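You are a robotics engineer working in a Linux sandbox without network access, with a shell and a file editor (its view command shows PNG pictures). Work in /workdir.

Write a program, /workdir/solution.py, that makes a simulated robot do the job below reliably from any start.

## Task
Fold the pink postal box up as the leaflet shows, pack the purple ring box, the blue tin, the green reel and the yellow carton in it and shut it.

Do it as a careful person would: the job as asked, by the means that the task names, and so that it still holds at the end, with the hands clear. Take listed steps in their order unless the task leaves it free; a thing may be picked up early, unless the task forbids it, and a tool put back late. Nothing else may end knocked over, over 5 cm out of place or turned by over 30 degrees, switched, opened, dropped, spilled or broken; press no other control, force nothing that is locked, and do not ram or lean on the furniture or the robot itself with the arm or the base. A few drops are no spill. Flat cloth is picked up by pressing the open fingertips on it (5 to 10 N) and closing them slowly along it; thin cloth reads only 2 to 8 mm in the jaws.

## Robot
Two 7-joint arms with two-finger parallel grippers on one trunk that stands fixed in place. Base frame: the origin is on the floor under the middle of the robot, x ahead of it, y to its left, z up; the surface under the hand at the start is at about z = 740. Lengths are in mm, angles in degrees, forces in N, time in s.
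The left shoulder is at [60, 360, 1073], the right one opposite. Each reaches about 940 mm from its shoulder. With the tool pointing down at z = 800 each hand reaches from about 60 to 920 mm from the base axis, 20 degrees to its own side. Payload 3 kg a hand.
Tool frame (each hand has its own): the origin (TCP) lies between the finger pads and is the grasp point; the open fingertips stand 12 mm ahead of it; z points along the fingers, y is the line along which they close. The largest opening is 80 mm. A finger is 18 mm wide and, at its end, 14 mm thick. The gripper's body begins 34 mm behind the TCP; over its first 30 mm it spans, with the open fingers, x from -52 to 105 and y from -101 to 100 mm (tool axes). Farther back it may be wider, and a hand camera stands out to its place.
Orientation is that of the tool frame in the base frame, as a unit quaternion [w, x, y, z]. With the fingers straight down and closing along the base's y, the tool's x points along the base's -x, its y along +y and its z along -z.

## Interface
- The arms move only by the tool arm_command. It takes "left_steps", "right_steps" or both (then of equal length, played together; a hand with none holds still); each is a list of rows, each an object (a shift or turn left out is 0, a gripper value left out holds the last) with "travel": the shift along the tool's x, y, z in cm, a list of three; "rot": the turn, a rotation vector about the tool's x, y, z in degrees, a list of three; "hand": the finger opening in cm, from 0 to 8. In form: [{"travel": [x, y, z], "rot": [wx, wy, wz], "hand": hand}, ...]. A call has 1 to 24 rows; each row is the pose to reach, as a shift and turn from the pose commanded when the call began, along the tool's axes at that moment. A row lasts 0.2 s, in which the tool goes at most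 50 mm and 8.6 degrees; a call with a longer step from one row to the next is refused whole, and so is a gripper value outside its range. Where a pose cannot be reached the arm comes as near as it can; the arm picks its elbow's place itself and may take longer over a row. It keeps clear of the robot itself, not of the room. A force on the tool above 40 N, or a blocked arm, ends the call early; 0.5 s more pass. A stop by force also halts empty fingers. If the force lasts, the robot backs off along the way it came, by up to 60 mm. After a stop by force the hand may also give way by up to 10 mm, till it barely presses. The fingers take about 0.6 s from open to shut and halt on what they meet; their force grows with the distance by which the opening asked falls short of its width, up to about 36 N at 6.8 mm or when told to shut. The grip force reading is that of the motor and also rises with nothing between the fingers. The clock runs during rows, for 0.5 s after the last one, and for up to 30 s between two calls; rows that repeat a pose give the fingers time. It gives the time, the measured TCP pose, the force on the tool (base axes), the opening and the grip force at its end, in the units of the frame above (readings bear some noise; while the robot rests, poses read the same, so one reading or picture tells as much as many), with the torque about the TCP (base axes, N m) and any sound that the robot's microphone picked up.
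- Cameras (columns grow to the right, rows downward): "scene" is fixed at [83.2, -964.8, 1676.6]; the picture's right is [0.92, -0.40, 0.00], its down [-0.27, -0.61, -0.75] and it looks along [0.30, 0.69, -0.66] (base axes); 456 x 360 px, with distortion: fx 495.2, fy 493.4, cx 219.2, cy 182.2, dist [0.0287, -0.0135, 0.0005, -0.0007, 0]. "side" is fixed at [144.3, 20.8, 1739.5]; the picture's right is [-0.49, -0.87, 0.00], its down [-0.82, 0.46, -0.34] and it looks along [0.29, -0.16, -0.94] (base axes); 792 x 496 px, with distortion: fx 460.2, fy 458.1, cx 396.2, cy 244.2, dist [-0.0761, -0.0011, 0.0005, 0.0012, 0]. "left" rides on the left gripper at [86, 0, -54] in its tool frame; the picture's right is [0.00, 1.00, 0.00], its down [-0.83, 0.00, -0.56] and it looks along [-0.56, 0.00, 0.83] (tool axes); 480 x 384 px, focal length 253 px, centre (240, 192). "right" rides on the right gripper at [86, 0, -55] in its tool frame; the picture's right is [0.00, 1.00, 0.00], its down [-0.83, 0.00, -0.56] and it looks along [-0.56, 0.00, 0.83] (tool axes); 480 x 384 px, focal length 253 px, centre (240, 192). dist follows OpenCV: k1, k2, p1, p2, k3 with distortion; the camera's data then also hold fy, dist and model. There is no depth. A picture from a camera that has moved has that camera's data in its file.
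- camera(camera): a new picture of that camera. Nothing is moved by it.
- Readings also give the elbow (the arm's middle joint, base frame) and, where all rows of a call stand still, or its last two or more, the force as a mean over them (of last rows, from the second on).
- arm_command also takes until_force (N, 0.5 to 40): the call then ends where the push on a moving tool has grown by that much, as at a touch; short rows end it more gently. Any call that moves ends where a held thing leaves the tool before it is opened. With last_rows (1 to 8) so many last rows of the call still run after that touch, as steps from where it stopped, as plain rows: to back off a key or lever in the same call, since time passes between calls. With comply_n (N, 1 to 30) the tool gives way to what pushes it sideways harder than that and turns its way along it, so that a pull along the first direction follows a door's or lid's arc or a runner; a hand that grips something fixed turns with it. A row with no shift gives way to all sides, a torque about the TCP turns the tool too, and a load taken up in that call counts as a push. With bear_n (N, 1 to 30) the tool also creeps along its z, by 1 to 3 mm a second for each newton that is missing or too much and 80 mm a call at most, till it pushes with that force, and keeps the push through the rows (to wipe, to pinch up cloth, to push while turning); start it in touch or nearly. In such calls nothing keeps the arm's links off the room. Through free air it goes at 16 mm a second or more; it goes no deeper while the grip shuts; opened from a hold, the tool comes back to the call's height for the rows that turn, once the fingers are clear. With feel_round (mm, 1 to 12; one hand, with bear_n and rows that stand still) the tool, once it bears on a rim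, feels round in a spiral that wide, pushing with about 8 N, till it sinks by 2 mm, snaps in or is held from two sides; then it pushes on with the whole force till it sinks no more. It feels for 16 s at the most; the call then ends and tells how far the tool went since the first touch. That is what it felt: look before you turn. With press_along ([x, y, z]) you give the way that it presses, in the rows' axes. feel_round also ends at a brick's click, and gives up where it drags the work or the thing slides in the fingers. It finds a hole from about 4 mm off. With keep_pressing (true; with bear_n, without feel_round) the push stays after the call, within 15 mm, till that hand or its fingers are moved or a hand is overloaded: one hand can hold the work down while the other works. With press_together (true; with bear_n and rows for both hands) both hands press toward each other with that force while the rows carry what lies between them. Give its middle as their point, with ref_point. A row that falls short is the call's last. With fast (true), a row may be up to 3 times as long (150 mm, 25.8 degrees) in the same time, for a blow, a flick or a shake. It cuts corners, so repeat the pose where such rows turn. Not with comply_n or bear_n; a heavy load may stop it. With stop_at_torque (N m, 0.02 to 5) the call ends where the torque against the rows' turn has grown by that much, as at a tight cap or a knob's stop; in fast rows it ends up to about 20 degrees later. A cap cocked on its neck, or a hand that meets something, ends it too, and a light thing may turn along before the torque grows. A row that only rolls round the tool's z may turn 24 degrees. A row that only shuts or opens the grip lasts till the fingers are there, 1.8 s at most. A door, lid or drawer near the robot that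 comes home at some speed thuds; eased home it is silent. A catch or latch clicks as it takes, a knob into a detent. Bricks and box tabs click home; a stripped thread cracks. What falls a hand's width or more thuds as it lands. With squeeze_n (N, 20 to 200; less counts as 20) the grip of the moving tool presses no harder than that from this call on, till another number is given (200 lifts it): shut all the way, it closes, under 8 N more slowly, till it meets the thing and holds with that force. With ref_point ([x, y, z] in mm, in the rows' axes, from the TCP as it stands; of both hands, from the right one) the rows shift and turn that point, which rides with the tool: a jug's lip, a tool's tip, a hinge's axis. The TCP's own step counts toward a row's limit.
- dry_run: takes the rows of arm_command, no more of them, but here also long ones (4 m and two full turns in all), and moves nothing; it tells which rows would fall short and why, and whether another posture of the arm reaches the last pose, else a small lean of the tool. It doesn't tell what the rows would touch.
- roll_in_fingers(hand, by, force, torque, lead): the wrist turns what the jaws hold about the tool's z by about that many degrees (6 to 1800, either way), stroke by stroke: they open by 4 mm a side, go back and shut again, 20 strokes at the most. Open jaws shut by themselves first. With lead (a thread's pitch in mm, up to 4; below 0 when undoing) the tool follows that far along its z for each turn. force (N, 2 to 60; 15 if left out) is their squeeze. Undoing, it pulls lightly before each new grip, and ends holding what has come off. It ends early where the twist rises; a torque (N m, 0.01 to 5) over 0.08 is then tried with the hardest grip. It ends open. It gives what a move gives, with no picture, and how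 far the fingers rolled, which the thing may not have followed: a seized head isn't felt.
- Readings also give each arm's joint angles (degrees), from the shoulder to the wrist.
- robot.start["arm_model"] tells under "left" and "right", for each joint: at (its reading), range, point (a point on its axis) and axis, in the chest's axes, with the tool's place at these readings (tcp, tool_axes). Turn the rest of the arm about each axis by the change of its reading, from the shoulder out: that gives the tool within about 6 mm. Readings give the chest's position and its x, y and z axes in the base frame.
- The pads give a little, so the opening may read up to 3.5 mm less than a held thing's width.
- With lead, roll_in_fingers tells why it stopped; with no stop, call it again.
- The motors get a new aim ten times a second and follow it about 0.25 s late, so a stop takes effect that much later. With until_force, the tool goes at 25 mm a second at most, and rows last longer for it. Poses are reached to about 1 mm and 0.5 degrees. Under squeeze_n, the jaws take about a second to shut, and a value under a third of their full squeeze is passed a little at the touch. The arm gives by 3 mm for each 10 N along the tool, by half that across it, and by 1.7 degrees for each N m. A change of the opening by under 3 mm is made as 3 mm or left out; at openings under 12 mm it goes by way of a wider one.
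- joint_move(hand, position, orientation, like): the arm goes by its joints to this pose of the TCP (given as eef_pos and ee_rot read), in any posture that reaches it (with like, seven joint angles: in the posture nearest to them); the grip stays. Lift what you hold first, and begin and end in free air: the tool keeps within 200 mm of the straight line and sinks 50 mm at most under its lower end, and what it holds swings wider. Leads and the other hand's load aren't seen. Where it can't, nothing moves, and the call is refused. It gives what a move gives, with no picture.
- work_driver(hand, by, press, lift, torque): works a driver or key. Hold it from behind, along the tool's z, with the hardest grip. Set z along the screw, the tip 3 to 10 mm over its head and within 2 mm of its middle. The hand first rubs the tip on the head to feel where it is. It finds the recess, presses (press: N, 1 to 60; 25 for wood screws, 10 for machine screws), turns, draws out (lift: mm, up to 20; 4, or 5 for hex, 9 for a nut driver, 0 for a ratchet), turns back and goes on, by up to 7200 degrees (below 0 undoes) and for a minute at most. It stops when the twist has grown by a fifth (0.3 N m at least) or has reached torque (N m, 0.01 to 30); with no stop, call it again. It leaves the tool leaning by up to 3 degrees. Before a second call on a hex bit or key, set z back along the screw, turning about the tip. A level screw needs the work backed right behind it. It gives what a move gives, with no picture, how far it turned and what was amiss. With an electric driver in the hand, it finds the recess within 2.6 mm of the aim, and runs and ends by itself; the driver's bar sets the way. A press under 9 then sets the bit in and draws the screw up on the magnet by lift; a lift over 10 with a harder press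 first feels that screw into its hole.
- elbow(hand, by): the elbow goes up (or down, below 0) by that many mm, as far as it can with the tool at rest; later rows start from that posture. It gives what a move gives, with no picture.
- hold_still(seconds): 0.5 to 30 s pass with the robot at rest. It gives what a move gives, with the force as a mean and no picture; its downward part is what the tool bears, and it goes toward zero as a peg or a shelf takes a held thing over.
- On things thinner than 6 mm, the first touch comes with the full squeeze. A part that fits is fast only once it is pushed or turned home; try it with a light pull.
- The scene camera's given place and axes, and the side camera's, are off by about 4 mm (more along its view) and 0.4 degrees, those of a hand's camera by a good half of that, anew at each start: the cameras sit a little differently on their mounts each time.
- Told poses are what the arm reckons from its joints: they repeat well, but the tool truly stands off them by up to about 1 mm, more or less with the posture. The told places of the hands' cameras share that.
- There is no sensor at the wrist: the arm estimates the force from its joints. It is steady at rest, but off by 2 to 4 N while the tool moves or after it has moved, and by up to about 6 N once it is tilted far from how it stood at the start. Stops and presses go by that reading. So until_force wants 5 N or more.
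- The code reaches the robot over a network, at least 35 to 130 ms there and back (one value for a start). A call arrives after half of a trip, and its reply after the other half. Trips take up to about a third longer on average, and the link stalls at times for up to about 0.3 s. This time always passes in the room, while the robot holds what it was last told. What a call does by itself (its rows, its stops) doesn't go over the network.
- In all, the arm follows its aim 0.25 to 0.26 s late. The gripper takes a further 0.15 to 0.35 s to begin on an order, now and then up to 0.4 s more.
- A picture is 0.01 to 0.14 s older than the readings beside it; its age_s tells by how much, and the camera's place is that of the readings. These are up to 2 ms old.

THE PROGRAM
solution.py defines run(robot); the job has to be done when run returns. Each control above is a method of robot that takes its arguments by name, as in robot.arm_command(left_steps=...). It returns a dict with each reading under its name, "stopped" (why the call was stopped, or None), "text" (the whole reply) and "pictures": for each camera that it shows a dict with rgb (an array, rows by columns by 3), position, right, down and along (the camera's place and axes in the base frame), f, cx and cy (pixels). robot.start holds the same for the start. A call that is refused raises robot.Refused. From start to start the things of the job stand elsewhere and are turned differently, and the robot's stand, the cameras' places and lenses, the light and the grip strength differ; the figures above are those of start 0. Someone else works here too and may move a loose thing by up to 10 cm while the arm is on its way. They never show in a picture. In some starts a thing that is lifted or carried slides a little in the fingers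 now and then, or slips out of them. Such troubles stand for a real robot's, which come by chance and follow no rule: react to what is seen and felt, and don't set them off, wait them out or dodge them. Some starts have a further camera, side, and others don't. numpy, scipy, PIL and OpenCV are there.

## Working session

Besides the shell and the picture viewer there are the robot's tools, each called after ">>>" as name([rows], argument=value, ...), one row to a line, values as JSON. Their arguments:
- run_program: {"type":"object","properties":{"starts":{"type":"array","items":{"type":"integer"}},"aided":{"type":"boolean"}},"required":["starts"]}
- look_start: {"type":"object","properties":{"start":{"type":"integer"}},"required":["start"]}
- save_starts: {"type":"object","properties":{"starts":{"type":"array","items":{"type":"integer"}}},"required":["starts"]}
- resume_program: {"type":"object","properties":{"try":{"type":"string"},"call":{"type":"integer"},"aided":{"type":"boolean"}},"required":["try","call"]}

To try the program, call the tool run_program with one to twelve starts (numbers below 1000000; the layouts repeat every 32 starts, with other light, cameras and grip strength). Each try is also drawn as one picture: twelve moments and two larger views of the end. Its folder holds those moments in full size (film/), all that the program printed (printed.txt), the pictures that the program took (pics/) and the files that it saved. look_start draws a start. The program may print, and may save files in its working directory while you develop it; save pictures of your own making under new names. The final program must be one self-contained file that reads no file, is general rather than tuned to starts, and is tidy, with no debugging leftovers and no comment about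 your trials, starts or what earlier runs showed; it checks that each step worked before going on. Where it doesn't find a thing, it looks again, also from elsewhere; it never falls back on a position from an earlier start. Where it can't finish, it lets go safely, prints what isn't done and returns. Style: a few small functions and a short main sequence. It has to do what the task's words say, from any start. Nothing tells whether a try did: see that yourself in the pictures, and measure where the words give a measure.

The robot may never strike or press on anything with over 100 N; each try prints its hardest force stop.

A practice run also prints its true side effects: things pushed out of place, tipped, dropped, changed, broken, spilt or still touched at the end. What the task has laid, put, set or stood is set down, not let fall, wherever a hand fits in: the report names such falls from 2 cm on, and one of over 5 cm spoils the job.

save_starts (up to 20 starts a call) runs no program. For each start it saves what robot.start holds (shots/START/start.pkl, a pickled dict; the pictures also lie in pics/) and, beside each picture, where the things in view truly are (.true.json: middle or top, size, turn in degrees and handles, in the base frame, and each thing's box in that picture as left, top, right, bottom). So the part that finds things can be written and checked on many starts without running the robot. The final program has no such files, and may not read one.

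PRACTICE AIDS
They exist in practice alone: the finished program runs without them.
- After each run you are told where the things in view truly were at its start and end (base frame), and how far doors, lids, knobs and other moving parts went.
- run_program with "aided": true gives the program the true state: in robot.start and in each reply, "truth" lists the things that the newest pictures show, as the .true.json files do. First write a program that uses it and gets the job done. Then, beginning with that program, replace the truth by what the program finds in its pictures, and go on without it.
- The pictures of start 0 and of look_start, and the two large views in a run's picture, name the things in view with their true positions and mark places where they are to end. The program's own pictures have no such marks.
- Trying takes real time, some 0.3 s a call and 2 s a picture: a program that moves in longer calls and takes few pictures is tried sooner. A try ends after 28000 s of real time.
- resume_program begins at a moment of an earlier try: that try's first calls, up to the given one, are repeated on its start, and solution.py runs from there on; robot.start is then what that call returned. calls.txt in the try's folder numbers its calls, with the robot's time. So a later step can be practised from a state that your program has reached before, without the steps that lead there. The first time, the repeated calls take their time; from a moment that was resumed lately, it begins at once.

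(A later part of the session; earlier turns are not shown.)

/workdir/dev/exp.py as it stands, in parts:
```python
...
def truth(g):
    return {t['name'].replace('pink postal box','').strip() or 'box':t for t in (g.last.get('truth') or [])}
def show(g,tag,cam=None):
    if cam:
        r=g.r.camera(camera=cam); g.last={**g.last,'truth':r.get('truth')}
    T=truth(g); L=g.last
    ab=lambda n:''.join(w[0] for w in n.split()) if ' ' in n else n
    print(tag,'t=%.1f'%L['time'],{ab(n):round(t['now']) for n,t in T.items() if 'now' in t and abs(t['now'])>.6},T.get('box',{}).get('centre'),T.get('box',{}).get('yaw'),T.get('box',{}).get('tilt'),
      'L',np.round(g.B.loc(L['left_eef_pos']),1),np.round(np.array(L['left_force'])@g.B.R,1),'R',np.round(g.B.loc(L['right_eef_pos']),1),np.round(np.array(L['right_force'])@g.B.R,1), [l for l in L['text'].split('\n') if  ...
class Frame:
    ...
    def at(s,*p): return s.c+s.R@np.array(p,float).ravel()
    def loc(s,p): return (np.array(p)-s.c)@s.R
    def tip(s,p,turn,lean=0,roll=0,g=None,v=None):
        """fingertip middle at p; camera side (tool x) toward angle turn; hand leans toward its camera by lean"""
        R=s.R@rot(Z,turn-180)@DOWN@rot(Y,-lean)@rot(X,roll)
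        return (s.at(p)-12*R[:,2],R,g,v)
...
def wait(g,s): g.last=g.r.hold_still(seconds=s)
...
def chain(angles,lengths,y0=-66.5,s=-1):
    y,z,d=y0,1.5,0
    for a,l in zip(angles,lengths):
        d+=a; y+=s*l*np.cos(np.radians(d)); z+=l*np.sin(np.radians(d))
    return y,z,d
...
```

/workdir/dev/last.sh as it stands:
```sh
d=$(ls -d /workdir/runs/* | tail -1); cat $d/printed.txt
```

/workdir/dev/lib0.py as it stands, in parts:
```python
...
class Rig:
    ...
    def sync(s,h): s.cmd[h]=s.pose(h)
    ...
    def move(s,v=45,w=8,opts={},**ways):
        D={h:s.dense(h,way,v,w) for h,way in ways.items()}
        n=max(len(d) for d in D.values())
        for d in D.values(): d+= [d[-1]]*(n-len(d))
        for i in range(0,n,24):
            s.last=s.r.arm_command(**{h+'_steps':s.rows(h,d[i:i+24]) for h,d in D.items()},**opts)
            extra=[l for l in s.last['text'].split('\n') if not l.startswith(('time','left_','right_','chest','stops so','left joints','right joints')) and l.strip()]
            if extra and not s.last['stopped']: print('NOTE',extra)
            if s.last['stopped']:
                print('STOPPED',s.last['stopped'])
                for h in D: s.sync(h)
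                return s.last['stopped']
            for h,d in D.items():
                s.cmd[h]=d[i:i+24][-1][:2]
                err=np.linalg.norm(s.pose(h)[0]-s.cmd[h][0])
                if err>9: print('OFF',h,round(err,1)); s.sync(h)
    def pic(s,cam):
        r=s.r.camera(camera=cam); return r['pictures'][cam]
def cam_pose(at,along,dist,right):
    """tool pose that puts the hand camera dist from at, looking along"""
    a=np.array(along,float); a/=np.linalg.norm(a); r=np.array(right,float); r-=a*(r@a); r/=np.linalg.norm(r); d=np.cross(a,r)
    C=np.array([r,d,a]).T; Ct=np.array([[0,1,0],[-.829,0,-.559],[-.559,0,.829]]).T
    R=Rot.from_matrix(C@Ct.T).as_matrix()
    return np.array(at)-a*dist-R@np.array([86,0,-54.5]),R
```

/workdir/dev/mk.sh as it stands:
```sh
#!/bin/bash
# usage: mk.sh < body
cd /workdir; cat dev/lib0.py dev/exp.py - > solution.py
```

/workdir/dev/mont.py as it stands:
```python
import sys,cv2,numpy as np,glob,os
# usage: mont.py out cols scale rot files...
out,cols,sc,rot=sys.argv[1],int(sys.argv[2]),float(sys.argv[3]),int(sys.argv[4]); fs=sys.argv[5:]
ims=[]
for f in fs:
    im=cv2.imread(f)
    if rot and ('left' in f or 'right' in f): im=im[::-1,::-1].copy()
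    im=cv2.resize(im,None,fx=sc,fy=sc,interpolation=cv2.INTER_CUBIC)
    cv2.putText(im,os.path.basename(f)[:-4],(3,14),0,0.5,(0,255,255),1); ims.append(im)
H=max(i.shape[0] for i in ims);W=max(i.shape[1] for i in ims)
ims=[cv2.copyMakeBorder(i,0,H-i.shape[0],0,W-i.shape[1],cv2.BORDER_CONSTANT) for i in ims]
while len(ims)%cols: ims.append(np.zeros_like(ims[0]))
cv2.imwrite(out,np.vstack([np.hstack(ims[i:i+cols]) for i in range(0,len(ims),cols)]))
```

>>> resume_program(try="runs/020_start22", call=56, aided=true)

```text
start 22: the program ran to its end; ended at 185 s after 23 calls; force stops 0; side effects: postal left side is still touched; picture: runs/021_start22/film.png
truly, at the start (base frame, mm): pink postal box middle [580.0, -26.0, 741.0], turned -88.0 degrees; purple ring box middle [626.0, 265.0, 755.0], turned -69.0 degrees; pink postal box inside top [581.0, -26.0, 743.0], turned -88.0 degrees; blue tin middle [763.0, 136.0, 751.0], turned -147.0 degrees; green reel middle [684.0, -227.0, 750.0], turned -128.0 degrees; yellow carton middle [505.0, -239.0, 751.0], turned 91.0 degrees; pink postal box right front ear middle [494.0, -147.0, 741.0], turned to -0.0 degrees (shut 90.0, open 0.0); pink postal box right side middle [584.0, -144.0, 741.0], turned to 0.0 degrees (shut 90.0, open 0.0); pink postal box left back ear middle [662.0, 96.0, 741.0], turned to 0.0 degrees (shut 90.0, open 0.0); pink postal box left side middle [575.0, 92.0, 741.0], turned to 0.0 degrees (shut 90.0, open 0.0); pink postal box left lid wing middle [749.0, 89.0, 741.0], turned to 0.0 degrees (shut 90.0, open 0.0); pink postal box right back ear middle [672.0, -140.0, 741.0], turned to 0.0 degrees (shut 90.0, open 0.0); pink postal box left front ear middle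 [485.0, 88.0, 741.0], turned to -0.0 degrees (shut 90.0, open 0.0); pink postal box front wall middle [491.0, -29.0, 741.0], turned to -0.0 degrees (shut 90.0, open 0.0); pink postal box wall top middle [467.0, -30.0, 741.0], turned to -0.0 degrees (shut 90.0, open 0.0); pink postal box inner wall middle [442.0, -31.0, 741.0], turned to 0.0 degrees (shut 90.0, open 0.0)
truly, at the end (base frame, mm): pink postal box middle [583.0, -24.0, 742.0], turned -88.0 degrees; purple ring box middle [626.0, 265.0, 755.0], turned -69.0 degrees; pink postal box inside top [584.0, -24.0, 743.0], turned -88.0 degrees; blue tin middle [763.0, 136.0, 751.0], turned -147.0 degrees; green reel middle [684.0, -227.0, 750.0], turned -128.0 degrees; yellow carton middle [505.0, -239.0, 751.0], turned 91.0 degrees; pink postal box left side middle [580.0, 73.0, 763.0], turned to 89.8 degrees (shut 90.0, open 0.0); pink postal box left back ear middle [644.0, 50.0, 763.0], turned to 90.0 degrees (shut 90.0, open 0.0); pink postal box wall top middle [519.0, -25.0, 786.0], turned to 70.0 degrees (shut 90.0, open 0.0); pink postal box right front ear middle [521.0, -95.0, 764.0], turned to 89.6 degrees (shut 90.0, open 0.0); pink postal box left front ear middle [517.0, 44.0, 763.0], turned to 89.6 degrees (shut 90.0, open 0.0); pink postal box inner wall middle [523.0, -25.0, 766.0], turned to 108.1 degrees (shut 90.0, open 0.0); pink postal box back wall middle [671.0, -21.0, 742.0], turned to -0.1 degrees (shut 90.0, open 0.0); pink postal box front wall middle [516.0, -25.0, 763.0], turned to 89.7 degrees (shut 90.0, open 0.0); pink postal box right side middle [585.0, -121.0, 763.0], turned to 88.1 degrees (shut 90.0, open 0.0); pink postal box left lid wing middle [754.0, 89.0, 742.0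], turned to 0.0 degrees (shut 90.0, open 0.0)
truly, parts that move: pink postal box right front ear turns from 90 (shut) to 0 (open) degrees: -0 at the start, -0 to 106 on the way, 89.6 at the end; pink postal box right side turns from 90 (shut) to 0 (open) degrees: 0 at the start, 0 to 91.9 on the way, 88.1 at the end; pink postal box left back ear turns from 90 (shut) to 0 (open) degrees: 0 at the start, 0 to 90 on the way, 90 at the end; pink postal box left side turns from 90 (shut) to 0 (open) degrees: 0 at the start, 0 to 90.1 on the way, 89.8 at the end; pink postal box left lid wing turns from 90 (shut) to 0 (open) degrees: 0 at the start, 0 to 0 on the way, 0 at the end; pink postal box right back ear turns from 90 (shut) to 0 (open) degrees: 0 at the start, 0 to 89.1 on the way, 88.8 at the end; pink postal box left front ear turns from 90 (shut) to 0 (open) degrees: -0 at the start, -0 to 91.7 on the way, 89.6 at the end; pink postal box front wall turns from 90 (shut) to 0 (open) degrees: -0 at the start, -0 to 90.8 on the way, 89.7 at the end
. ] R [ 56.  -75.1  84.2] [ 0.2 -2.5  2.3] []
w t=170.2 {'ls': 90, 'lbe': 90, 'rfe': 93, 'iw': 11, 'wt': 60, 'fw': 83, 'rs': 79, 'lfe': 89} [584.0, -24.0, 742.0] -88.0 0 L [-96.8  35.2  26.7] [-0.9 -1.  -0.2] R [ 55.6 -66.2  78. ] [-2.  -0.7  2.8] []
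w t=171.5 {'ls': 90, 'lbe': 90, 'rfe': 106, 'wt': 68, 'iw': 12, 'fw': 91, 'rs': 83, 'lfe': 90, 'rbe': 89} [584.0, -24.0, 742.0] -88.0 0 L [-96.7  35.1  26.7] [-0.4 -0.5  0. ] R [ 55.4 -56.5  66.1] [-2.1 -0.4  4. ] []
top t=171.5 {'ls': 90, 'lbe': 90, 'rfe': 106, 'wt': 68, 'iw': 12, 'fw': 91, 'rs': 83, 'lfe': 90, 'rbe': 89} [584.0, -24.0, 742.0] -88.0 0 L [-96.7  35.1  26.7] [-0.4 -0.5  0. ] R [ 55.4 -56.5  66.1] [-2.1 -0.4  4. ] []
top t=171.5 {'ls': 90, 'lbe': 90, 'rfe': 106, 'wt': 69, 'iw': 12, 'fw': 91, 'rs': 84, 'lfe': 90, 'rbe': 89} [584.0, -24.0, 742.0] -88.0 0 L [-96.7  35.1  26.7] [-0.4 -0.5  0. ] R [ 55.4 -56.5  66.1] [-2.1 -0.4  4. ] []
in t=173.4 {'ls': 90, 'rfe': 106, 'lbe': 90, 'wt': 88, 'iw': 11, 'fw': 91, 'rs': 91, 'lfe': 90, 'rbe': 89} [584.0, -24.0, 742.0] -88.0 0 L [-96.8  35.3  26.7] [-0.5 -0.1  2.9] R [ 55.5 -55.5  53.7] [ 0.2 -2.3  3.5] []
43.9 0.1
OFF right 9.3
in t=174.7 {'rfe': 105, 'ls': 90, 'lbe': 90, 'wt': 90, 'iw': 14, 'fw': 91, 'rs': 92, 'lfe': 92, 'rbe': 89} [584.0, -24.0, 741.0] -88.0 0 L [-96.9  35.2  26.7] [0.2 0.5 1.2] R [ 54.9 -55.1  51.2] [ 1.4 -4.1 16.5] []
43.7 0.1
in t=176.5 {'rfe': 92, 'ls': 90, 'lbe': 90, 'iw': 47, 'fw': 90, 'wt': 97, 'rs': 90, 'lfe': 91, 'rbe': 89} [582.0, -24.0, 742.0] -89.0 0 L [-96.4  34.7  26.7] [ 2.7 -2.1  1.4] R [ 56.4 -53.7  28. ] [-2.7  1.4  3.1] []
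29.9 1.2
in t=177.7 {'rfe': 90, 'ls': 90, 'lbe': 90, 'iw': 62, 'fw': 89, 'wt': 96, 'rs': 90, 'lfe': 90, 'rbe': 89} [582.0, -23.0, 742.0] -89.0 0 L [-96.9  34.9  26.7] [ 1.5 -1.8  1.2] R [ 56.6 -57.8  25.9] [-0.4  2.   7.5] []
21.9 17.6
in t=179.9 {'rfe': 91, 'ls': 90, 'lbe': 90, 'iw': 91, 'fw': 91, 'wt': 76, 'rs': 88, 'lfe': 90, 'rbe': 89} [582.0, -23.0, 742.0] -89.0 0 L [-96.9  34.8  26.7] [ 0.5 -1.9  1.3] R [ 56.6 -59.8  26.1] [ 0.3  2.4 12.7] []
16.2 24.9
in t=181.4 {'rfe': 90, 'ls': 90, 'lbe': 90, 'iw': 109, 'fw': 90, 'wt': 72, 'rs': 88, 'lfe': 90, 'rbe': 89} [583.0, -23.0, 742.0] -88.0 0 L [-97.1  35.3  26.8] [-0.2  0.6  0.4] R [ 56.4 -62.6  25.8] [-0.1 -3.5 13.5] []
9.4 28.9
OFF right 9.3
end t=184.2 {'ls': 90, 'lbe': 90, 'wt': 70, 'rfe': 90, 'lfe': 90, 'iw': 108, 'fw': 90, 'rs': 88} [583.0, -24.0, 742.0] -88.0 0 L [-96.8  35.1  26.8] [ 0.2 -2.4 -0.7] R [ 57.5 -63.4 122.8] [-0.2 -1.4 -0.7] []
```

```bash
cd /workdir; bash dev/last.sh | cut -c1-230
```

```text
s t=154.0 {'ls': 90, 'lbe': 90, 'lfe': 79, 'bw': 2, 'fw': 14, 'wt': 1, 'rbe': 89, 'iw': 1} [584.0, -23.0, 744.0] -88.0 2 L [-97.6  33.6  27.8] [-0.1 -1.9  2.9] R [202.7  -0.8 212. ] [-0.4  0.3 -1.7] []
regrip t=155.8 {'ls': 90, 'lbe': 90, 'lfe': 79, 'fw': 13, 'rbe': 89, 'wt': 1, 'iw': 1} [582.0, -23.0, 742.0] -89.0 0 L [-96.7  34.7  26.9] [ 0.2 -1.6  0.7] R [203.3   4.3 211.9] [-0.6  0.4 -1.7] []
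w t=159.7 {'ls': 90, 'lbe': 90, 'iw': 1, 'wt': 1, 'lfe': 79, 'fw': 13, 'rfe': 89} [582.0, -23.0, 742.0] -89.0 0 L [-96.7  34.7  27. ] [ 0.4 -1.5  0.8] R [  56.6 -197.5   23.4] [ 1.  -2.4 -1.2] []
w t=160.9 {'ls': 90, 'lbe': 90, 'iw': 1, 'wt': 1, 'lfe': 80, 'fw': 16, 'rfe': 89} [583.0, -23.0, 742.0] -88.0 0 L [-96.7  34.9  27.1] [ 0.4 -0.9  0.8] R [  57.1 -192.6   38.9] [-0.8 -2.  -1.7] []
w t=162.4 {'ls': 89, 'lbe': 90, 'iw': 5, 'wt': 6, 'lfe': 80, 'fw': 24, 'rfe': 89} [584.0, -23.0, 742.0] -88.0 0 L [-97.5  36.   27.5] [-1.   1.5  0.8] R [  57.4 -182.4   57. ] [ 1.9 -4.1 -1.4] []
w t=164.0 {'ls': 90, 'lbe': 90, 'iw': 10, 'wt': 12, 'lfe': 85, 'rfe': 89, 'fw': 35} [587.0, -22.0, 742.0] -87.0 0 L [-99.2  37.2  27. ] [-3.2  3.9  0.7] R [  57.4 -161.2   77.4] [ 2.6 -7.3  3.8] []
w t=166.1 {'ls': 90, 'lbe': 90, 'iw': 13, 'wt': 36, 'rfe': 89, 'fw': 47, 'lfe': 87, 'rs': 79} [586.0, -23.0, 742.0] -87.0 0 L [-98.3  36.2  26.8] [-2.1  2.6  0.7] R [  56.2 -125.    89.8] [ 1.5 -2.9  2.6] []
w t=167.7 {'ls': 90, 'lbe': 90, 'iw': 13, 'wt': 47, 'rfe': 89, 'fw': 60, 'lfe': 88, 'rs': 79} [586.0, -23.0, 742.0] -87.0 0 L [-98.1  36.   26.8] [-1.7  2.1  0.9] R [ 55.9 -98.3  91. ] [ 1.1 -2.6  3.3] []
w t=169.2 {'ls': 90, 'lbe': 90, 'rfe': 89, 'iw': 12, 'wt': 55, 'fw': 77, 'lfe': 89, 'rs': 79} [584.0, -24.0, 742.0] -88.0 0 L [-96.8  35.3  26.8] [-0.3 -0.1  0. ] R [ 56.  -75.1  84.2] [ 0.2 -2.5  2.3] []
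w t=170.2 {'ls': 90, 'lbe': 90, 'rfe': 93, 'iw': 11, 'wt': 60, 'fw': 83, 'rs': 79, 'lfe': 89} [584.0, -24.0, 742.0] -88.0 0 L [-96.8  35.2  26.7] [-0.9 -1.  -0.2] R [ 55.6 -66.2  78. ] [-2.  -0.7  2.8] []
w t=171.5 {'ls': 90, 'lbe': 90, 'rfe': 106, 'wt': 68, 'iw': 12, 'fw': 91, 'rs': 83, 'lfe': 90, 'rbe': 89} [584.0, -24.0, 742.0] -88.0 0 L [-96.7  35.1  26.7] [-0.4 -0.5  0. ] R [ 55.4 -56.5  66.1] [-2.1 -0.4  4. ] []
top t=171.5 {'ls': 90, 'lbe': 90, 'rfe': 106, 'wt': 68, 'iw': 12, 'fw': 91, 'rs': 83, 'lfe': 90, 'rbe': 89} [584.0, -24.0, 742.0] -88.0 0 L [-96.7  35.1  26.7] [-0.4 -0.5  0. ] R [ 55.4 -56.5  66.1] [-2.1 -0.4  4. ] []
top t=171.5 {'ls': 90, 'lbe': 90, 'rfe': 106, 'wt': 69, 'iw': 12, 'fw': 91, 'rs': 84, 'lfe': 90, 'rbe': 89} [584.0, -24.0, 742.0] -88.0 0 L [-96.7  35.1  26.7] [-0.4 -0.5  0. ] R [ 55.4 -56.5  66.1] [-2.1 -0.4  4. ] []
in t=173.4 {'ls': 90, 'rfe': 106, 'lbe': 90, 'wt': 88, 'iw': 11, 'fw': 91, 'rs': 91, 'lfe': 90, 'rbe': 89} [584.0, -24.0, 742.0] -88.0 0 L [-96.8  35.3  26.7] [-0.5 -0.1  2.9] R [ 55.5 -55.5  53.7] [ 0.2 -2.3  3.5] []
43.9 0.1
OFF right 9.3
in t=174.7 {'rfe': 105, 'ls': 90, 'lbe': 90, 'wt': 90, 'iw': 14, 'fw': 91, 'rs': 92, 'lfe': 92, 'rbe': 89} [584.0, -24.0, 741.0] -88.0 0 L [-96.9  35.2  26.7] [0.2 0.5 1.2] R [ 54.9 -55.1  51.2] [ 1.4 -4.1 16.5] []
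43.7 0.1
in t=176.5 {'rfe': 92, 'ls': 90, 'lbe': 90, 'iw': 47, 'fw': 90, 'wt': 97, 'rs': 90, 'lfe': 91, 'rbe': 89} [582.0, -24.0, 742.0] -89.0 0 L [-96.4  34.7  26.7] [ 2.7 -2.1  1.4] R [ 56.4 -53.7  28. ] [-2.7  1.4  3.1] []
29.9 1.2
in t=177.7 {'rfe': 90, 'ls': 90, 'lbe': 90, 'iw': 62, 'fw': 89, 'wt': 96, 'rs': 90, 'lfe': 90, 'rbe': 89} [582.0, -23.0, 742.0] -89.0 0 L [-96.9  34.9  26.7] [ 1.5 -1.8  1.2] R [ 56.6 -57.8  25.9] [-0.4  2.   7.5] []
21.9 17.6
in t=179.9 {'rfe': 91, 'ls': 90, 'lbe': 90, 'iw': 91, 'fw': 91, 'wt': 76, 'rs': 88, 'lfe': 90, 'rbe': 89} [582.0, -23.0, 742.0] -89.0 0 L [-96.9  34.8  26.7] [ 0.5 -1.9  1.3] R [ 56.6 -59.8  26.1] [ 0.3  2.4 12.7] []
16.2 24.9
in t=181.4 {'rfe': 90, 'ls': 90, 'lbe': 90, 'iw': 109, 'fw': 90, 'wt': 72, 'rs': 88, 'lfe': 90, 'rbe': 89} [583.0, -23.0, 742.0] -88.0 0 L [-97.1  35.3  26.8] [-0.2  0.6  0.4] R [ 56.4 -62.6  25.8] [-0.1 -3.5 13.5] []
9.4 28.9
OFF right 9.3
end t=184.2 {'ls': 90, 'lbe': 90, 'wt': 70, 'rfe': 90, 'lfe': 90, 'iw': 108, 'fw': 90, 'rs': 88} [583.0, -24.0, 742.0] -88.0 0 L [-96.8  35.1  26.8] [ 0.2 -2.4 -0.7] R [ 57.5 -63.4 122.8] [-0.2 -1.4 -0.7] []
```

```bash
cd /workdir
tail -4 runs/021*/calls.txt
python3 - <<'E'
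s=open('/workdir/dev/lib0.py').read()
s=s.replace("if err>9: print('OFF',h,round(err,1)); s.sync(h)","if h+' hand out of reach' in s.last['text']: s.sync(h)")
open('/workdir/dev/lib0.py','w').write(s)
E
dev/mk.sh <<'E'
def run(robot):
    g=Rig(robot); B=g.B=Frame((583,-24,740),-88)
    g.move(right=[B.tip((50,-60,70),0,g=0),B.tip((50,-60,55),0,v=10)])
    for z in (50,47,44,41,38):
        g.move(right=[B.tip((50,-60,z),0,v=2)]); show(g,'z%d'%z)
    g.move(right=[B.tip((50,-60,70),0,v=10)]); show(g,'up')
    p,R=g.cmd['left']; g.move(left=[(p,R,40),(p,R,40),(p+150*Z-60*B.R[:,0],R)])
    p,R=cam_pose(B.at(20,-50,20),B.R@np.array([-.1,-.6,-.8]),230,B.R[:,0]); g.move(right=[(p,R)]); g.pic('right'); show(g,'end')
E
```

```text
76 181.4 s arm_command
77 184.2 s arm_command
78 184.3 s camera
79 184.4 s camera
```

>>> resume_program(try="runs/021_start22", call=78, aided=true)

```text
start 22: the program ran to its end; ended at 198 s after 10 calls; force stops 0; side effects: none; picture: runs/022_start22/film.png
truly, at the start (base frame, mm): pink postal box middle [580.0, -26.0, 741.0], turned -88.0 degrees; purple ring box middle [626.0, 265.0, 755.0], turned -69.0 degrees; pink postal box inside top [581.0, -26.0, 743.0], turned -88.0 degrees; blue tin middle [763.0, 136.0, 751.0], turned -147.0 degrees; green reel middle [684.0, -227.0, 750.0], turned -128.0 degrees; yellow carton middle [505.0, -239.0, 751.0], turned 91.0 degrees; pink postal box right front ear middle [494.0, -147.0, 741.0], turned to -0.0 degrees (shut 90.0, open 0.0); pink postal box right side middle [584.0, -144.0, 741.0], turned to 0.0 degrees (shut 90.0, open 0.0); pink postal box left back ear middle [662.0, 96.0, 741.0], turned to 0.0 degrees (shut 90.0, open 0.0); pink postal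 box left side middle [575.0, 92.0, 741.0], turned to 0.0 degrees (shut 90.0, open 0.0); pink postal box left lid wing middle [749.0, 89.0, 741.0], turned to 0.0 degrees (shut 90.0, open 0.0); pink postal box right back ear middle [672.0, -140.0, 741.0], turned to 0.0 degrees (shut 90.0, open 0.0); pink postal box left front ear middle [485.0, 88.0, 741.0], turned to -0.0 degrees (shut 90.0, open 0.0); pink postal box front wall middle [491.0, -29.0, 741.0], turned to -0.0 degrees (shut 90.0, open 0.0); pink postal box wall top middle [467.0, -30.0, 741.0], turned to -0.0 degrees (shut 90.0, open 0.0); pink postal box inner wall middle [442.0, -31.0, 741.0], turned to 0.0 degrees (shut 90.0, open 0.0)
truly, at the end (base frame, mm): pink postal box middle [583.0, -24.0, 742.0], turned -88.0 degrees; purple ring box middle [626.0, 265.0, 755.0], turned -69.0 degrees; pink postal box inside top [585.0, -23.0, 743.0], turned -88.0 degrees; blue tin middle [763.0, 136.0, 751.0], turned -147.0 degrees; green reel middle [684.0, -227.0, 750.0], turned -128.0 degrees; yellow carton middle [505.0, -239.0, 751.0], turned 91.0 degrees; pink postal box inner wall middle [511.0, -25.0, 788.0], turned to 60.6 degrees (shut 90.0, open 0.0); pink postal box right side middle [586.0, -123.0, 763.0], turned to 81.0 degrees (shut 90.0, open 0.0); pink postal box right front ear middle [520.0, -98.0, 767.0], turned to 86.7 degrees (shut 90.0, open 0.0); pink postal box right back ear middle [649.0, -98.0, 766.0], turned to 88.8 degrees (shut 90.0, open 0.0); pink postal box wall top middle [490.0, -26.0, 779.0], turned to 51.7 degrees (shut 90.0, open 0.0); pink postal box front wall middle [503.0, -26.0, 758.0], turned to 51.3 degrees (shut 90.0, open 0.0); pink postal box left side middle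 [580.0, 76.0, 763.0], turned to 82.5 degrees (shut 90.0, open 0.0); pink postal box left back ear middle [644.0, 53.0, 766.0], turned to 90.0 degrees (shut 90.0, open 0.0); pink postal box back wall middle [671.0, -21.0, 742.0], turned to -0.1 degrees (shut 90.0, open 0.0); pink postal box left front ear middle [514.0, 47.0, 766.0], turned to 82.1 degrees (shut 90.0, open 0.0)
truly, parts that move: pink postal box right front ear turns from 90 (shut) to 0 (open) degrees: -0 at the start, -0 to 106 on the way, 86.7 at the end; pink postal box right side turns from 90 (shut) to 0 (open) degrees: 0 at the start, 0 to 91.9 on the way, 81 at the end; pink postal box left back ear turns from 90 (shut) to 0 (open) degrees: 0 at the start, 0 to 90 on the way, 90 at the end; pink postal box left side turns from 90 (shut) to 0 (open) degrees: 0 at the start, 0 to 90.1 on the way, 82.5 at the end; pink postal box left lid wing turns from 90 (shut) to 0 (open) degrees: 0 at the start, 0 to 0 on the way, 0 at the end; pink postal box right back ear turns from 90 (shut) to 0 (open) degrees: 0 at the start, 0 to 89 on the way, 88.8 at the end; pink postal box left front ear turns from 90 (shut) to 0 (open) degrees: -0 at the start, -0 to 91.7 on the way, 82.1 at the end; pink postal box front wall turns from 90 (shut) to 0 (open) degrees: -0 at the start, -0 to 90.8 on the way, 51.3 at the end
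z50 t=186.8 {'ls': 90, 'lbe': 90, 'rfe': 87, 'iw': 63, 'wt': 52, 'fw': 60, 'rs': 85, 'lfe': 88, 'rbe': 89} [583.0, -24.0, 742.0] -88.0 0 L [-96.9  35.4  26.7] [-0.8 -2.3 -0.4] R [ 49.2 -59.2  62.4] [ 0.5 -0.7  1.7] []
z47 t=187.9 {'ls': 90, 'lbe': 90, 'rfe': 86, 'iw': 65, 'wt': 53, 'fw': 59, 'rs': 88, 'lfe': 88, 'rbe': 89} [583.0, -24.0, 742.0] -88.0 0 L [-96.9  35.4  26.6] [-0.8 -2.2 -0.5] R [ 49.4 -59.1  59.9] [ 1.3 -0.3  1.6] []
z44 t=188.9 {'ls': 90, 'lbe': 90, 'rfe': 87, 'iw': 67, 'wt': 54, 'fw': 59, 'rs': 89, 'lfe': 88, 'rbe': 89} [583.0, -24.0, 742.0] -88.0 0 L [-96.8  35.2  26.6] [-0.6 -2.8 -0.4] R [ 49.6 -58.9  58.2] [-0.2  0.8  4.4] []
z41 t=189.9 {'ls': 90, 'lbe': 90, 'rfe': 88, 'iw': 67, 'wt': 56, 'fw': 59, 'rs': 90, 'lfe': 88, 'rbe': 89} [583.0, -24.0, 742.0] -88.0 0 L [-96.8  35.2  26.6] [-0.2 -2.8 -0.6] R [ 49.3 -58.8  57.6] [ 0.5 -0.3  9. ] []
z38 t=191.0 {'ls': 90, 'lbe': 90, 'rfe': 88, 'iw': 67, 'wt': 56, 'fw': 60, 'rs': 90, 'lfe': 88, 'rbe': 89} [583.0, -24.0, 742.0] -88.0 0 L [-96.8  35.2  26.6] [ 0.  -2.  -0.3] R [ 49.3 -58.7  57.5] [ 1.9 -2.8 14.8] []
up t=192.4 {'ls': 90, 'lbe': 90, 'rfe': 87, 'iw': 61, 'wt': 52, 'fw': 51, 'rs': 82, 'lfe': 87, 'rbe': 89} [583.0, -24.0, 742.0] -88.0 0 L [-96.9  35.5  26.6] [-1.3 -2.  -0.3] R [ 50.  -59.2  81.9] [ 1.1 -1.6 -3.3] []
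end t=197.5 {'iw': 61, 'rs': 81, 'rbe': 89, 'rfe': 87, 'wt': 52, 'fw': 51, 'ls': 82, 'lbe': 90, 'lfe': 82} [583.0, -24.0, 742.0] -88.0 0 L [-157.8   35.5  176.7] [-2.9 -1.9  0.9] R [ 34.7   0.4 152.5] [ 1.4 -0.3 -3.7] []
```

```bash
cd /workdir; sed -n 62,78p runs/021*/calls.txt | tr '\n' ';'
cat >> dev/exp.py <<'E'
def fr(g,tag,h='right'):
    T=truth(g); a=[T[n]['now'] if n in T else np.nan for n in('front wall','wall top','inner wall','left front ear','right front ear')]
    y,z,d=chain(a[:3],(43.5,6.5,44.5)); L=g.last
    print(tag,np.round(a,1),'tab %.1f %.1f'%(y,z),np.round(g.B.loc(L[h+'_eef_pos'])[1:],1),np.round(np.array(L[h+'_force'])@g.B.R,0)[1:],L[h+'_opening'],L[h+'_gripper_force'],L.get('sound',''))
E
dev/mk.sh <<'E'
def run(robot):
    g=Rig(robot); B=g.B=Frame((584,-24,740),-88); print([k for k in g.last])
    for a in (0,15,30,45,55,62,68,74,80,85,90):
        t=np.radians(a); r=np.interp(a,(0,60,90),(35,33,31))
        yi=-60+r*np.cos(t)+1.5*np.sin(t); z=45-r*np.sin(t)+1.5*np.cos(t); yo=np.interp(a,(0,30),(-73,-68))
        g.move(right=[B.tip((56,(yi+yo)/2,z),0,g=yi-yo,v=3)]*2); fr(g,a)
    for w in (6,):
        g.move(right=[B.tip((56,-63.25,14),0,g=w)]*3); fr(g,w)
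    for z in (11,8,5):
        g.move(right=[B.tip((56,-63.25,z),0,v=2)]); fr(g,'z%d'%z)
    for w in (9,12,15):
        g.move(right=[B.tip((56,-63.25,8),0,g=w)]*3); fr(g,w)
    wait(g,3); fr(g,'w')
E
```

```text
62 162.4 s arm_command;63 164.0 s arm_command;64 166.1 s arm_command;65 167.7 s arm_command;66 169.2 s arm_command;67 170.2 s arm_command;68 171.5 s arm_command;69 171.6 s camera;70 171.8 s camera;71 173.4 s arm_command;72 174.7 s arm_command;73 176.5 s arm_command;74 177.7 s arm_command;75 179.9 s arm_command;76 181.4 s arm_command;77 184.2 s arm_command;78 184.3 s camera;
```

>>> resume_program(try="runs/021_start22", call=70, aided=true)

```text
start 22: the program ran to its end; ended at 201 s after 19 calls; force stops 0; side effects: postal left side is still touched; picture: runs/023_start22/film.png
truly, at the start (base frame, mm): pink postal box middle [580.0, -26.0, 741.0], turned -88.0 degrees; purple ring box middle [626.0, 265.0, 755.0], turned -69.0 degrees; pink postal box inside top [581.0, -26.0, 743.0], turned -88.0 degrees; blue tin middle [763.0, 136.0, 751.0], turned -147.0 degrees; green reel middle [684.0, -227.0, 750.0], turned -128.0 degrees; yellow carton middle [505.0, -239.0, 751.0], turned 91.0 degrees; pink postal box right front ear middle [494.0, -147.0, 741.0], turned to -0.0 degrees (shut 90.0, open 0.0); pink postal box right side middle [584.0, -144.0, 741.0], turned to 0.0 degrees (shut 90.0, open 0.0); pink postal box left back ear middle [662.0, 96.0, 741.0], turned to 0.0 degrees (shut 90.0, open 0.0); pink postal box left side middle [575.0, 92.0, 741.0], turned to 0.0 degrees (shut 90.0, open 0.0); pink postal box left lid wing middle [749.0, 89.0, 741.0], turned to 0.0 degrees (shut 90.0, open 0.0); pink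 postal box right back ear middle [672.0, -140.0, 741.0], turned to 0.0 degrees (shut 90.0, open 0.0); pink postal box left front ear middle [485.0, 88.0, 741.0], turned to -0.0 degrees (shut 90.0, open 0.0); pink postal box front wall middle [491.0, -29.0, 741.0], turned to -0.0 degrees (shut 90.0, open 0.0); pink postal box wall top middle [467.0, -30.0, 741.0], turned to -0.0 degrees (shut 90.0, open 0.0); pink postal box inner wall middle [442.0, -31.0, 741.0], turned to 0.0 degrees (shut 90.0, open 0.0)
truly, at the end (base frame, mm): pink postal box middle [585.0, -23.0, 742.0], turned -88.0 degrees; purple ring box middle [626.0, 265.0, 755.0], turned -69.0 degrees; pink postal box inside top [586.0, -23.0, 743.0], turned -88.0 degrees; blue tin middle [763.0, 136.0, 751.0], turned -147.0 degrees; green reel middle [684.0, -227.0, 750.0], turned -128.0 degrees; yellow carton middle [505.0, -239.0, 751.0], turned 91.0 degrees; pink postal box right front ear middle [524.0, -95.0, 764.0], turned to 89.6 degrees (shut 90.0, open 0.0); pink postal box left side middle [581.0, 74.0, 763.0], turned to 89.9 degrees (shut 90.0, open 0.0); pink postal box left back ear middle [645.0, 52.0, 763.0], turned to 90.0 degrees (shut 90.0, open 0.0); pink postal box front wall middle [518.0, -25.0, 763.0], turned to 89.6 degrees (shut 90.0, open 0.0); pink postal box inner wall middle [525.0, -25.0, 766.0], turned to 107.4 degrees (shut 90.0, open 0.0); pink postal box wall top middle [521.0, -25.0, 786.0], turned to 70.1 degrees (shut 90.0, open 0.0); pink postal box right side middle [588.0, -120.0, 763.0], turned to 88.1 degrees (shut 90.0, open 0.0); pink postal box left front ear middle [519.0, 44.0, 763.0], turned to 89.6 degrees (shut 90.0, open 0.0); pink postal box back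 wall middle [673.0, -19.0, 742.0], turned to -0.1 degrees (shut 90.0, open 0.0); pink postal box right back ear middle [651.0, -93.0, 764.0], turned to 88.9 degrees (shut 90.0, open 0.0)
truly, parts that move: pink postal box right front ear turns from 90 (shut) to 0 (open) degrees: -0 at the start, -0 to 105.8 on the way, 89.6 at the end; pink postal box right side turns from 90 (shut) to 0 (open) degrees: 0 at the start, 0 to 91.9 on the way, 88.1 at the end; pink postal box left back ear turns from 90 (shut) to 0 (open) degrees: 0 at the start, 0 to 90 on the way, 90 at the end; pink postal box left side turns from 90 (shut) to 0 (open) degrees: 0 at the start, 0 to 90.1 on the way, 89.9 at the end; pink postal box left lid wing turns from 90 (shut) to 0 (open) degrees: 0 at the start, 0 to 0 on the way, 0 at the end; pink postal box right back ear turns from 90 (shut) to 0 (open) degrees: 0 at the start, 0 to 89 on the way, 88.9 at the end; pink postal box left front ear turns from 90 (shut) to 0 (open) degrees: -0 at the start, -0 to 92.4 on the way, 89.6 at the end; pink postal box front wall turns from 90 (shut) to 0 (open) degrees: -0 at the start, -0 to 90.7 on the way, 89.6 at the end
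['stopped', 'text', 'time', 'left_eef_pos', 'left_ee_rot', 'left_force', 'left_wrist_torque', 'left_opening', 'left_gripper_force', 'left_joint angles', 'left_elbow', 'right_eef_pos', 'right_ee_rot', 'right_force', 'right_wrist_torque', 'right_opening', 'right_gripper_force', 'right_joint angles', 'right_elbow', 'chest position', 'chest axes', 'taken', 'truth', 'pictures', 'arm_model']
0 [ 90.7  80.6  10.9  92.4 105.7] tab -15.1 44.3 [-50.3  58.1] [-4.  1.] 47.9 0.0 
15 [ 90.7  91.   11.2  90.1 104.1] tab -16.1 34.9 [-49.   50.6] [-3.  7.] 43.7 0.0 
30 [ 90.4  88.9  19.3  89.8 102.5] tab -17.5 30.9 [-48.6  47.6] [-6. 17.] 38.2 2.8 
45 [90.5 96.5 36.5 90.  92.9] tab -27.4 13.6 [-51.9  34.7] [-2.  5.] 32.5 1.4 
55 [90.4 97.9 48.7 89.9 91.6] tab -35.5 6.7 [-54.7  30.4] [-1.  6.] 26.2 6.2 
STOPPED stopped in row 2 (right hand): the held thing left the tool; the commanded pose is now the measured one
62 [90.5 97.8 52.6 89.9 90.8] tab -38.0 5.2 [-55.6  29.8] [-2.  1.] 24.1 4.4 
STOPPED stopped in row 2 (right hand): the held thing left the tool; the commanded pose is now the measured one
68 [90.3 97.7 57.3 89.7 89.7] tab -41.2 3.7 [-56.7  29.5] [-2. -0.] 21.6 6.4 
74 [89.7 96.4 59.9 89.6 89.6] tab -42.2 3.7 [-57.5  29.6] [-1.  5.] 20.7 17.8 
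80 [89.6 91.1 67.7 89.6 89.6] tab -43.9 3.5 [-58.8  29.7] [1. 6.] 19.2 24.9 
85 [89.8 85.2 76.4 89.6 89.8] tab -46.0 3.4 [-59.9  29.9] [1. 6.] 17.7 39.2 
90 [89.6 83.4 79.4 89.6 89.7] tab -46.9 3.4 [-60.8  29.9] [4. 5.] 17.0 36.2 
6 [89.7 82.3 81.1 89.6 89.8] tab -47.4 3.3 [-61.   29.9] [2. 8.] 16.8 34.9 
z11 [90.  80.8 83.1 89.6 90.1] tab -47.7 3.3 [-60.9  30. ] [-1. 14.] 16.5 33.5 
z8 [90.1 79.9 84.3 89.7 90.3] tab -48.0 3.3 [-60.9  30. ] [-1. 21.] 16.3 33.5 
z5 [90.3 78.9 85.6 89.8 90.5] tab -48.2 3.3 [-60.9  30. ] [-3. 28.] 16.2 32.9 
9 [90.2 77.9 87.3 89.7 90.5] tab -48.8 3.3 [-61.1  29.9] [-2. 22.] 15.8 31.6 
STOPPED stopped in row 2 (right hand): the held thing left the tool; the commanded pose is now the measured one
12 [ 89.6  70.1 107.9  89.6  89.6] tab -58.8 2.8 [-62.  30.] [-1. -1.] 12.2 0.1 
15 [ 89.7  70.1 107.9  89.6  89.6] tab -58.8 2.8 [-62.8  20.2] [-1.  0.] 15.1 0.0 
w [ 89.6  70.1 107.4  89.6  89.6] tab -58.5 2.8 [-62.8  20.4] [-1.  0.] 15.1 0.0
```

```bash
cd /workdir; bash dev/last.sh | head -8 | cut -c1-430
```

```text
['stopped', 'text', 'time', 'left_eef_pos', 'left_ee_rot', 'left_force', 'left_wrist_torque', 'left_opening', 'left_gripper_force', 'left_joint angles', 'left_elbow', 'right_eef_pos', 'right_ee_rot', 'right_force', 'right_wrist_torque', 'right_opening', 'right_gripper_force', 'right_joint angles', 'right_elbow', 'chest position', 'chest axes', 'taken', 'truth', 'pictures', 'arm_model']
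0 [ 90.7  80.6  10.9  92.4 105.7] tab -15.1 44.3 [-50.3  58.1] [-4.  1.] 47.9 0.0 
15 [ 90.7  91.   11.2  90.1 104.1] tab -16.1 34.9 [-49.   50.6] [-3.  7.] 43.7 0.0 
30 [ 90.4  88.9  19.3  89.8 102.5] tab -17.5 30.9 [-48.6  47.6] [-6. 17.] 38.2 2.8 
45 [90.5 96.5 36.5 90.  92.9] tab -27.4 13.6 [-51.9  34.7] [-2.  5.] 32.5 1.4 
55 [90.4 97.9 48.7 89.9 91.6] tab -35.5 6.7 [-54.7  30.4] [-1.  6.] 26.2 6.2 
STOPPED stopped in row 2 (right hand): the held thing left the tool; the commanded pose is now the measured one
62 [90.5 97.8 52.6 89.9 90.8] tab -38.0 5.2 [-55.6  29.8] [-2.  1.] 24.1 4.4 
```

```bash
cd /workdir; tail -5 runs/023*/calls.txt | tr '\n' ';'
dev/mk.sh <<'E'
def run(robot):
    g=Rig(robot); B=g.B=Frame((585,-23,740),-88)
    p,R=g.cmd['left']; g.move(left=[(p,R,40),(p,R,40),(p+90*Z-30*B.R[:,0],R,0)]); fr(g,'a')
    p,R=cam_pose(B.at(-54,-58,3),B.R@np.array([.25,-.75,-.7]),135,B.R[:,0])
    H=lambda z,v=None:B.tip((-70,-60,z),180,10,g=0,v=v)
    g.move(left=[H(90),H(56,10)]); fr(g,'b','left'); g.pic('left')
    for z in (49,46,43,40,38):
        g.move(left=[H(z,2)]); fr(g,'z%d'%z,'left')
    g.move(right=[B.tip((56,-63.25,10),0,g=8)]*3); fr(g,'r')
    g.move(right=[B.tip((56,-63.25,10),0,g=20)]*3); fr(g,'r')
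    g.move(left=[H(120)],right=[B.tip((56,-63.25,120),0,g=20)]); wait(g,5); fr(g,'end'); g.pic('left')
E
```

```text
85 193.4 s arm_command;86 194.7 s arm_command;87 196.4 s arm_command;88 197.7 s arm_command;89 201.3 s hold_still;
```

>>> resume_program(try="runs/023_start22", call=87, aided=true)

```text
start 22: the program ran to its end; ended at 218 s after 13 calls; force stops 0; side effects: none; picture: runs/024_start22/film.png
truly, at the start (base frame, mm): pink postal box middle [580.0, -26.0, 741.0], turned -88.0 degrees; purple ring box middle [626.0, 265.0, 755.0], turned -69.0 degrees; pink postal box inside top [581.0, -26.0, 743.0], turned -88.0 degrees; blue tin middle [763.0, 136.0, 751.0], turned -147.0 degrees; green reel middle [684.0, -227.0, 750.0], turned -128.0 degrees; yellow carton middle [505.0, -239.0, 751.0], turned 91.0 degrees; pink postal box right front ear middle [494.0, -147.0, 741.0], turned to -0.0 degrees (shut 90.0, open 0.0); pink postal box right side middle [584.0, -144.0, 741.0], turned to 0.0 degrees (shut 90.0, open 0.0); pink postal box left back ear middle [662.0, 96.0, 741.0], turned to 0.0 degrees (shut 90.0, open 0.0); pink postal box left side middle [575.0, 92.0, 741.0], turned to 0.0 degrees (shut 90.0, open 0.0); pink postal box left lid wing middle [749.0, 89.0, 741.0], turned to 0.0 degrees (shut 90.0, open 0.0); pink postal box right back ear middle [672.0, -140.0, 741.0], turned to 0.0 degrees (shut 90.0, open 0.0); pink postal box left front ear middle [485.0, 88.0, 741.0], turned to -0.0 degrees (shut 90.0, open 0.0); pink postal box front wall middle [491.0, -29.0, 741.0], turned to -0.0 degrees (shut 90.0, open 0.0); pink postal box wall top middle [467.0, -30.0, 741.0], turned to -0.0 degrees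 (shut 90.0, open 0.0); pink postal box inner wall middle [442.0, -31.0, 741.0], turned to 0.0 degrees (shut 90.0, open 0.0)
truly, at the end (base frame, mm): pink postal box middle [585.0, -11.0, 742.0], turned -89.0 degrees; purple ring box middle [626.0, 265.0, 755.0], turned -69.0 degrees; pink postal box inside top [587.0, -11.0, 743.0], turned -89.0 degrees; blue tin middle [764.0, 143.0, 751.0], turned -145.0 degrees; green reel middle [684.0, -227.0, 750.0], turned -128.0 degrees; yellow carton middle [505.0, -239.0, 751.0], turned 91.0 degrees; pink postal box wall top middle [521.0, -13.0, 786.0], turned to 70.3 degrees (shut 90.0, open 0.0); pink postal box left front ear middle [520.0, 57.0, 764.0], turned to 89.5 degrees (shut 90.0, open 0.0); pink postal box right front ear middle [523.0, -83.0, 764.0], turned to 89.5 degrees (shut 90.0, open 0.0); pink postal box inner wall middle [526.0, -13.0, 766.0], turned to 107.3 degrees (shut 90.0, open 0.0); pink postal box front wall middle [518.0, -13.0, 763.0], turned to 89.6 degrees (shut 90.0, open 0.0); pink postal box left side middle [583.0, 86.0, 763.0], turned to 88.2 degrees (shut 90.0, open 0.0); pink postal box right side middle [587.0, -109.0, 763.0], turned to 88.2 degrees (shut 90.0, open 0.0); pink postal box left back ear middle [646.0, 63.0, 764.0], turned to 89.9 degrees (shut 90.0, open 0.0); pink postal box right back ear middle [650.0, -83.0, 764.0], turned to 88.8 degrees (shut 90.0, open 0.0); pink postal box back wall middle [673.0, -9.0, 742.0], turned to -0.0 degrees (shut 90.0, open 0.0)
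truly, parts that move: pink postal box right front ear turns from 90 (shut) to 0 (open) degrees: -0 at the start, -0 to 105.8 on the way, 89.5 at the end; pink postal box right side turns from 90 (shut) to 0 (open) degrees: 0 at the start, 0 to 91.9 on the way, 88.2 at the end; pink postal box left back ear turns from 90 (shut) to 0 (open) degrees: 0 at the start, 0 to 90 on the way, 89.9 at the end; pink postal box left side turns from 90 (shut) to 0 (open) degrees: 0 at the start, 0 to 90.1 on the way, 88.2 at the end; pink postal box left lid wing turns from 90 (shut) to 0 (open) degrees: 0 at the start, 0 to 0 on the way, 0 at the end; pink postal box right back ear turns from 90 (shut) to 0 (open) degrees: 0 at the start, 0 to 88.9 on the way, 88.8 at the end; pink postal box left front ear turns from 90 (shut) to 0 (open) degrees: -0 at the start, -0 to 92.4 on the way, 89.5 at the end; pink postal box front wall turns from 90 (shut) to 0 (open) degrees: -0 at the start, -0 to 90.7 on the way, 89.6 at the end
a [ 89.7  70.1 107.9  89.6  89.6] tab -58.8 2.8 [-62.8  29.9] [-0. -1.] 12.2 0.1 
b [ 89.7  70.1 107.9  89.6  89.6] tab -58.8 2.8 [-59.6  67.8] [-2. -1.] 0.0 32.4 
z49 [ 89.7  70.1 107.9  89.6  89.6] tab -58.8 2.8 [-59.2  61.7] [-3.  3.] 0.0 32.3 
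z46 [ 89.7  70.1 107.7  89.6  89.6] tab -58.7 2.8 [-59.1  61.4] [-5.  9.] 0.0 32.5 
z43 [ 89.9  70.2 107.6  89.7  89.8] tab -58.7 2.7 [-59.   61.2] [-7. 16.] 0.0 32.7 
z40 [ 90.   70.2 107.5  89.8  89.9] tab -58.6 2.7 [-58.9  61.2] [-8. 23.] 0.0 32.7 
z38 [ 90.5  69.6 108.   90.4  90.5] tab -58.5 2.7 [-58.5  61.2] [-9. 28.] 0.0 32.6 
r [ 90.6  68.9 108.7  90.4  90.6] tab -58.6 2.8 [-63.1  25.7] [-5.  8.] 10.0 19.3 
r [ 90.6  69.3 108.3  90.4  90.6] tab -58.5 2.8 [-63.2  25.4] [-1. -2.] 20.1 0.1 
end [ 89.6  70.3 107.3  89.5  89.5] tab -58.5 2.8 [-64.1 132.4] [-1.  0.] 20.1 0.1
```

```bash
cd /workdir; dev/mk.sh <<'E'
def run(robot):
    g=Rig(robot); B=g.B=Frame((585,-11,740),-89)
    g.move(right=[B.tip((250,0,200),0,g=80)],left=[B.tip((-250,0,200),180,g=80)])
    for at,al,d in (((-54,-58,3),(0,-.6,-.8),135),((-54,-58,3),(.4,-.5,-.8),135),((-90,-62,40),(.6,0,-.8),120)):
        p,R=cam_pose(B.at(at),B.R@np.array(al,float),d,B.R@np.array((1,0,0) if al[1] else (0,-1,0.)))
        print(B.loc(p)); g.move(left=[(p,R)]); g.pic('left')
    fr(g,'end')
E
tail -1 runs/024*/calls.txt; ls runs/024*/pics
```

```text
100 218.2 s camera
124_left.json
124_left.png
136_left.json
136_left.png
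```

>>> resume_program(try="runs/024_start22", call=100, aided=true)

```text
start 22: the program ran to its end; ended at 227 s after 7 calls; force stops 1, the hardest at 42 N; side effects: none; picture: runs/025_start22/film.png
truly, at the start (base frame, mm): pink postal box middle [580.0, -26.0, 741.0], turned -88.0 degrees; purple ring box middle [626.0, 265.0, 755.0], turned -69.0 degrees; pink postal box inside top [581.0, -26.0, 743.0], turned -88.0 degrees; blue tin middle [763.0, 136.0, 751.0], turned -147.0 degrees; green reel middle [684.0, -227.0, 750.0], turned -128.0 degrees; yellow carton middle [505.0, -239.0, 751.0], turned 91.0 degrees; pink postal box right front ear middle [494.0, -147.0, 741.0], turned to -0.0 degrees (shut 90.0, open 0.0); pink postal box right side middle [584.0, -144.0, 741.0], turned to 0.0 degrees (shut 90.0, open 0.0); pink postal box left back ear middle [662.0, 96.0, 741.0], turned to 0.0 degrees (shut 90.0, open 0.0); pink postal box left side middle [575.0, 92.0, 741.0], turned to 0.0 degrees (shut 90.0, open 0.0); pink postal box left lid wing middle [749.0, 89.0, 741.0], turned to 0.0 degrees (shut 90.0, open 0.0); pink postal box right back ear middle [672.0, -140.0, 741.0], turned to 0.0 degrees (shut 90.0, open 0.0); pink postal box left front ear middle [485.0, 88.0, 741.0], turned to -0.0 degrees (shut 90.0, open 0.0); pink postal box front wall middle [491.0, -29.0, 741.0], turned to -0.0 degrees (shut 90.0, open 0.0); pink postal box wall top middle [467.0, -30.0, 741.0], turned to -0.0 degrees (shut 90.0, open 0.0); pink postal box inner wall middle [442.0, -31.0, 741.0], turned to 0.0 degrees (shut 90.0, open 0.0)
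truly, at the end (base frame, mm): pink postal box middle [552.0, -25.0, 742.0], turned -108.0 degrees; purple ring box middle [626.0, 265.0, 755.0], turned -69.0 degrees; pink postal box inside top [554.0, -25.0, 743.0], turned -108.0 degrees; blue tin middle [763.0, 147.0, 751.0], turned -146.0 degrees; green reel middle [684.0, -227.0, 750.0], turned -128.0 degrees; yellow carton middle [505.0, -239.0, 751.0], turned 91.0 degrees; pink postal box left front ear middle [514.0, 62.0, 764.0], turned to 89.5 degrees (shut 90.0, open 0.0); pink postal box wall top middle [492.0, -5.0, 786.0], turned to 70.2 degrees (shut 90.0, open 0.0); pink postal box left side middle [583.0, 67.0, 763.0], turned to 88.1 degrees (shut 90.0, open 0.0); pink postal box inner wall middle [496.0, -6.0, 766.0], turned to 107.1 degrees (shut 90.0, open 0.0); pink postal box front wall middle [489.0, -4.0, 763.0], turned to 89.6 degrees (shut 90.0, open 0.0); pink postal box left back ear middle [635.0, 24.0, 764.0], turned to 89.9 degrees (shut 90.0, open 0.0); pink postal box back wall middle [636.0, -53.0, 742.0], turned to -0.5 degrees (shut 90.0, open 0.0); pink postal box right side middle [522.0, -117.0, 763.0], turned to 88.1 degrees (shut 90.0, open 0.0); pink postal box right back ear middle [590.0, -114.0, 764.0], turned to 88.8 degrees (shut 90.0, open 0.0); pink postal box right lid wing middle [684.0, -182.0, 742.0], turned to 0.2 degrees (shut 90.0, open 0.0)
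truly, parts that move: pink postal box right front ear turns from 90 (shut) to 0 (open) degrees: -0 at the start, -0 to 90.6 on the way, 89.6 at the end; pink postal box right side turns from 90 (shut) to 0 (open) degrees: 0 at the start, 0 to 88.2 on the way, 88.1 at the end; pink postal box left back ear turns from 90 (shut) to 0 (open) degrees: 0 at the start, 0 to 90 on the way, 89.9 at the end; pink postal box left side turns from 90 (shut) to 0 (open) degrees: 0 at the start, 0 to 90.1 on the way, 88.1 at the end; pink postal box left lid wing turns from 90 (shut) to 0 (open) degrees: 0 at the start, 0 to 0 on the way, 0 at the end; pink postal box right back ear turns from 90 (shut) to 0 (open) degrees: 0 at the start, 0 to 88.9 on the way, 88.8 at the end; pink postal box left front ear turns from 90 (shut) to 0 (open) degrees: -0 at the start, -0 to 90.4 on the way, 89.5 at the end; pink postal box front wall turns from 90 (shut) to 0 (open) degrees: -0 at the start, -0 to 90.6 on the way, 89.6 at the end
[-54.         -65.62782012  60.88653374]
[-70.29071355 -72.26392035  57.22349728]
[-138.70686203  -62.           36.88552213]
STOPPED stopped in row 4 (left hand): the force on the tool passed its limit at 42 N (the readings are from after the stop); the commanded pose is now the measured one
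end [ 89.6  70.2 107.1  89.5  89.6] tab -58.3 2.8 [  1.  211.4] [-2. -3.] 80.1 0.0
```

```bash
cd /workdir; python3 dev/mont.py pics/m.png 2 1.6 0 runs/025*/pics/*left.png runs/024*/pics/*left.png | head
```

```text
(no output)
```

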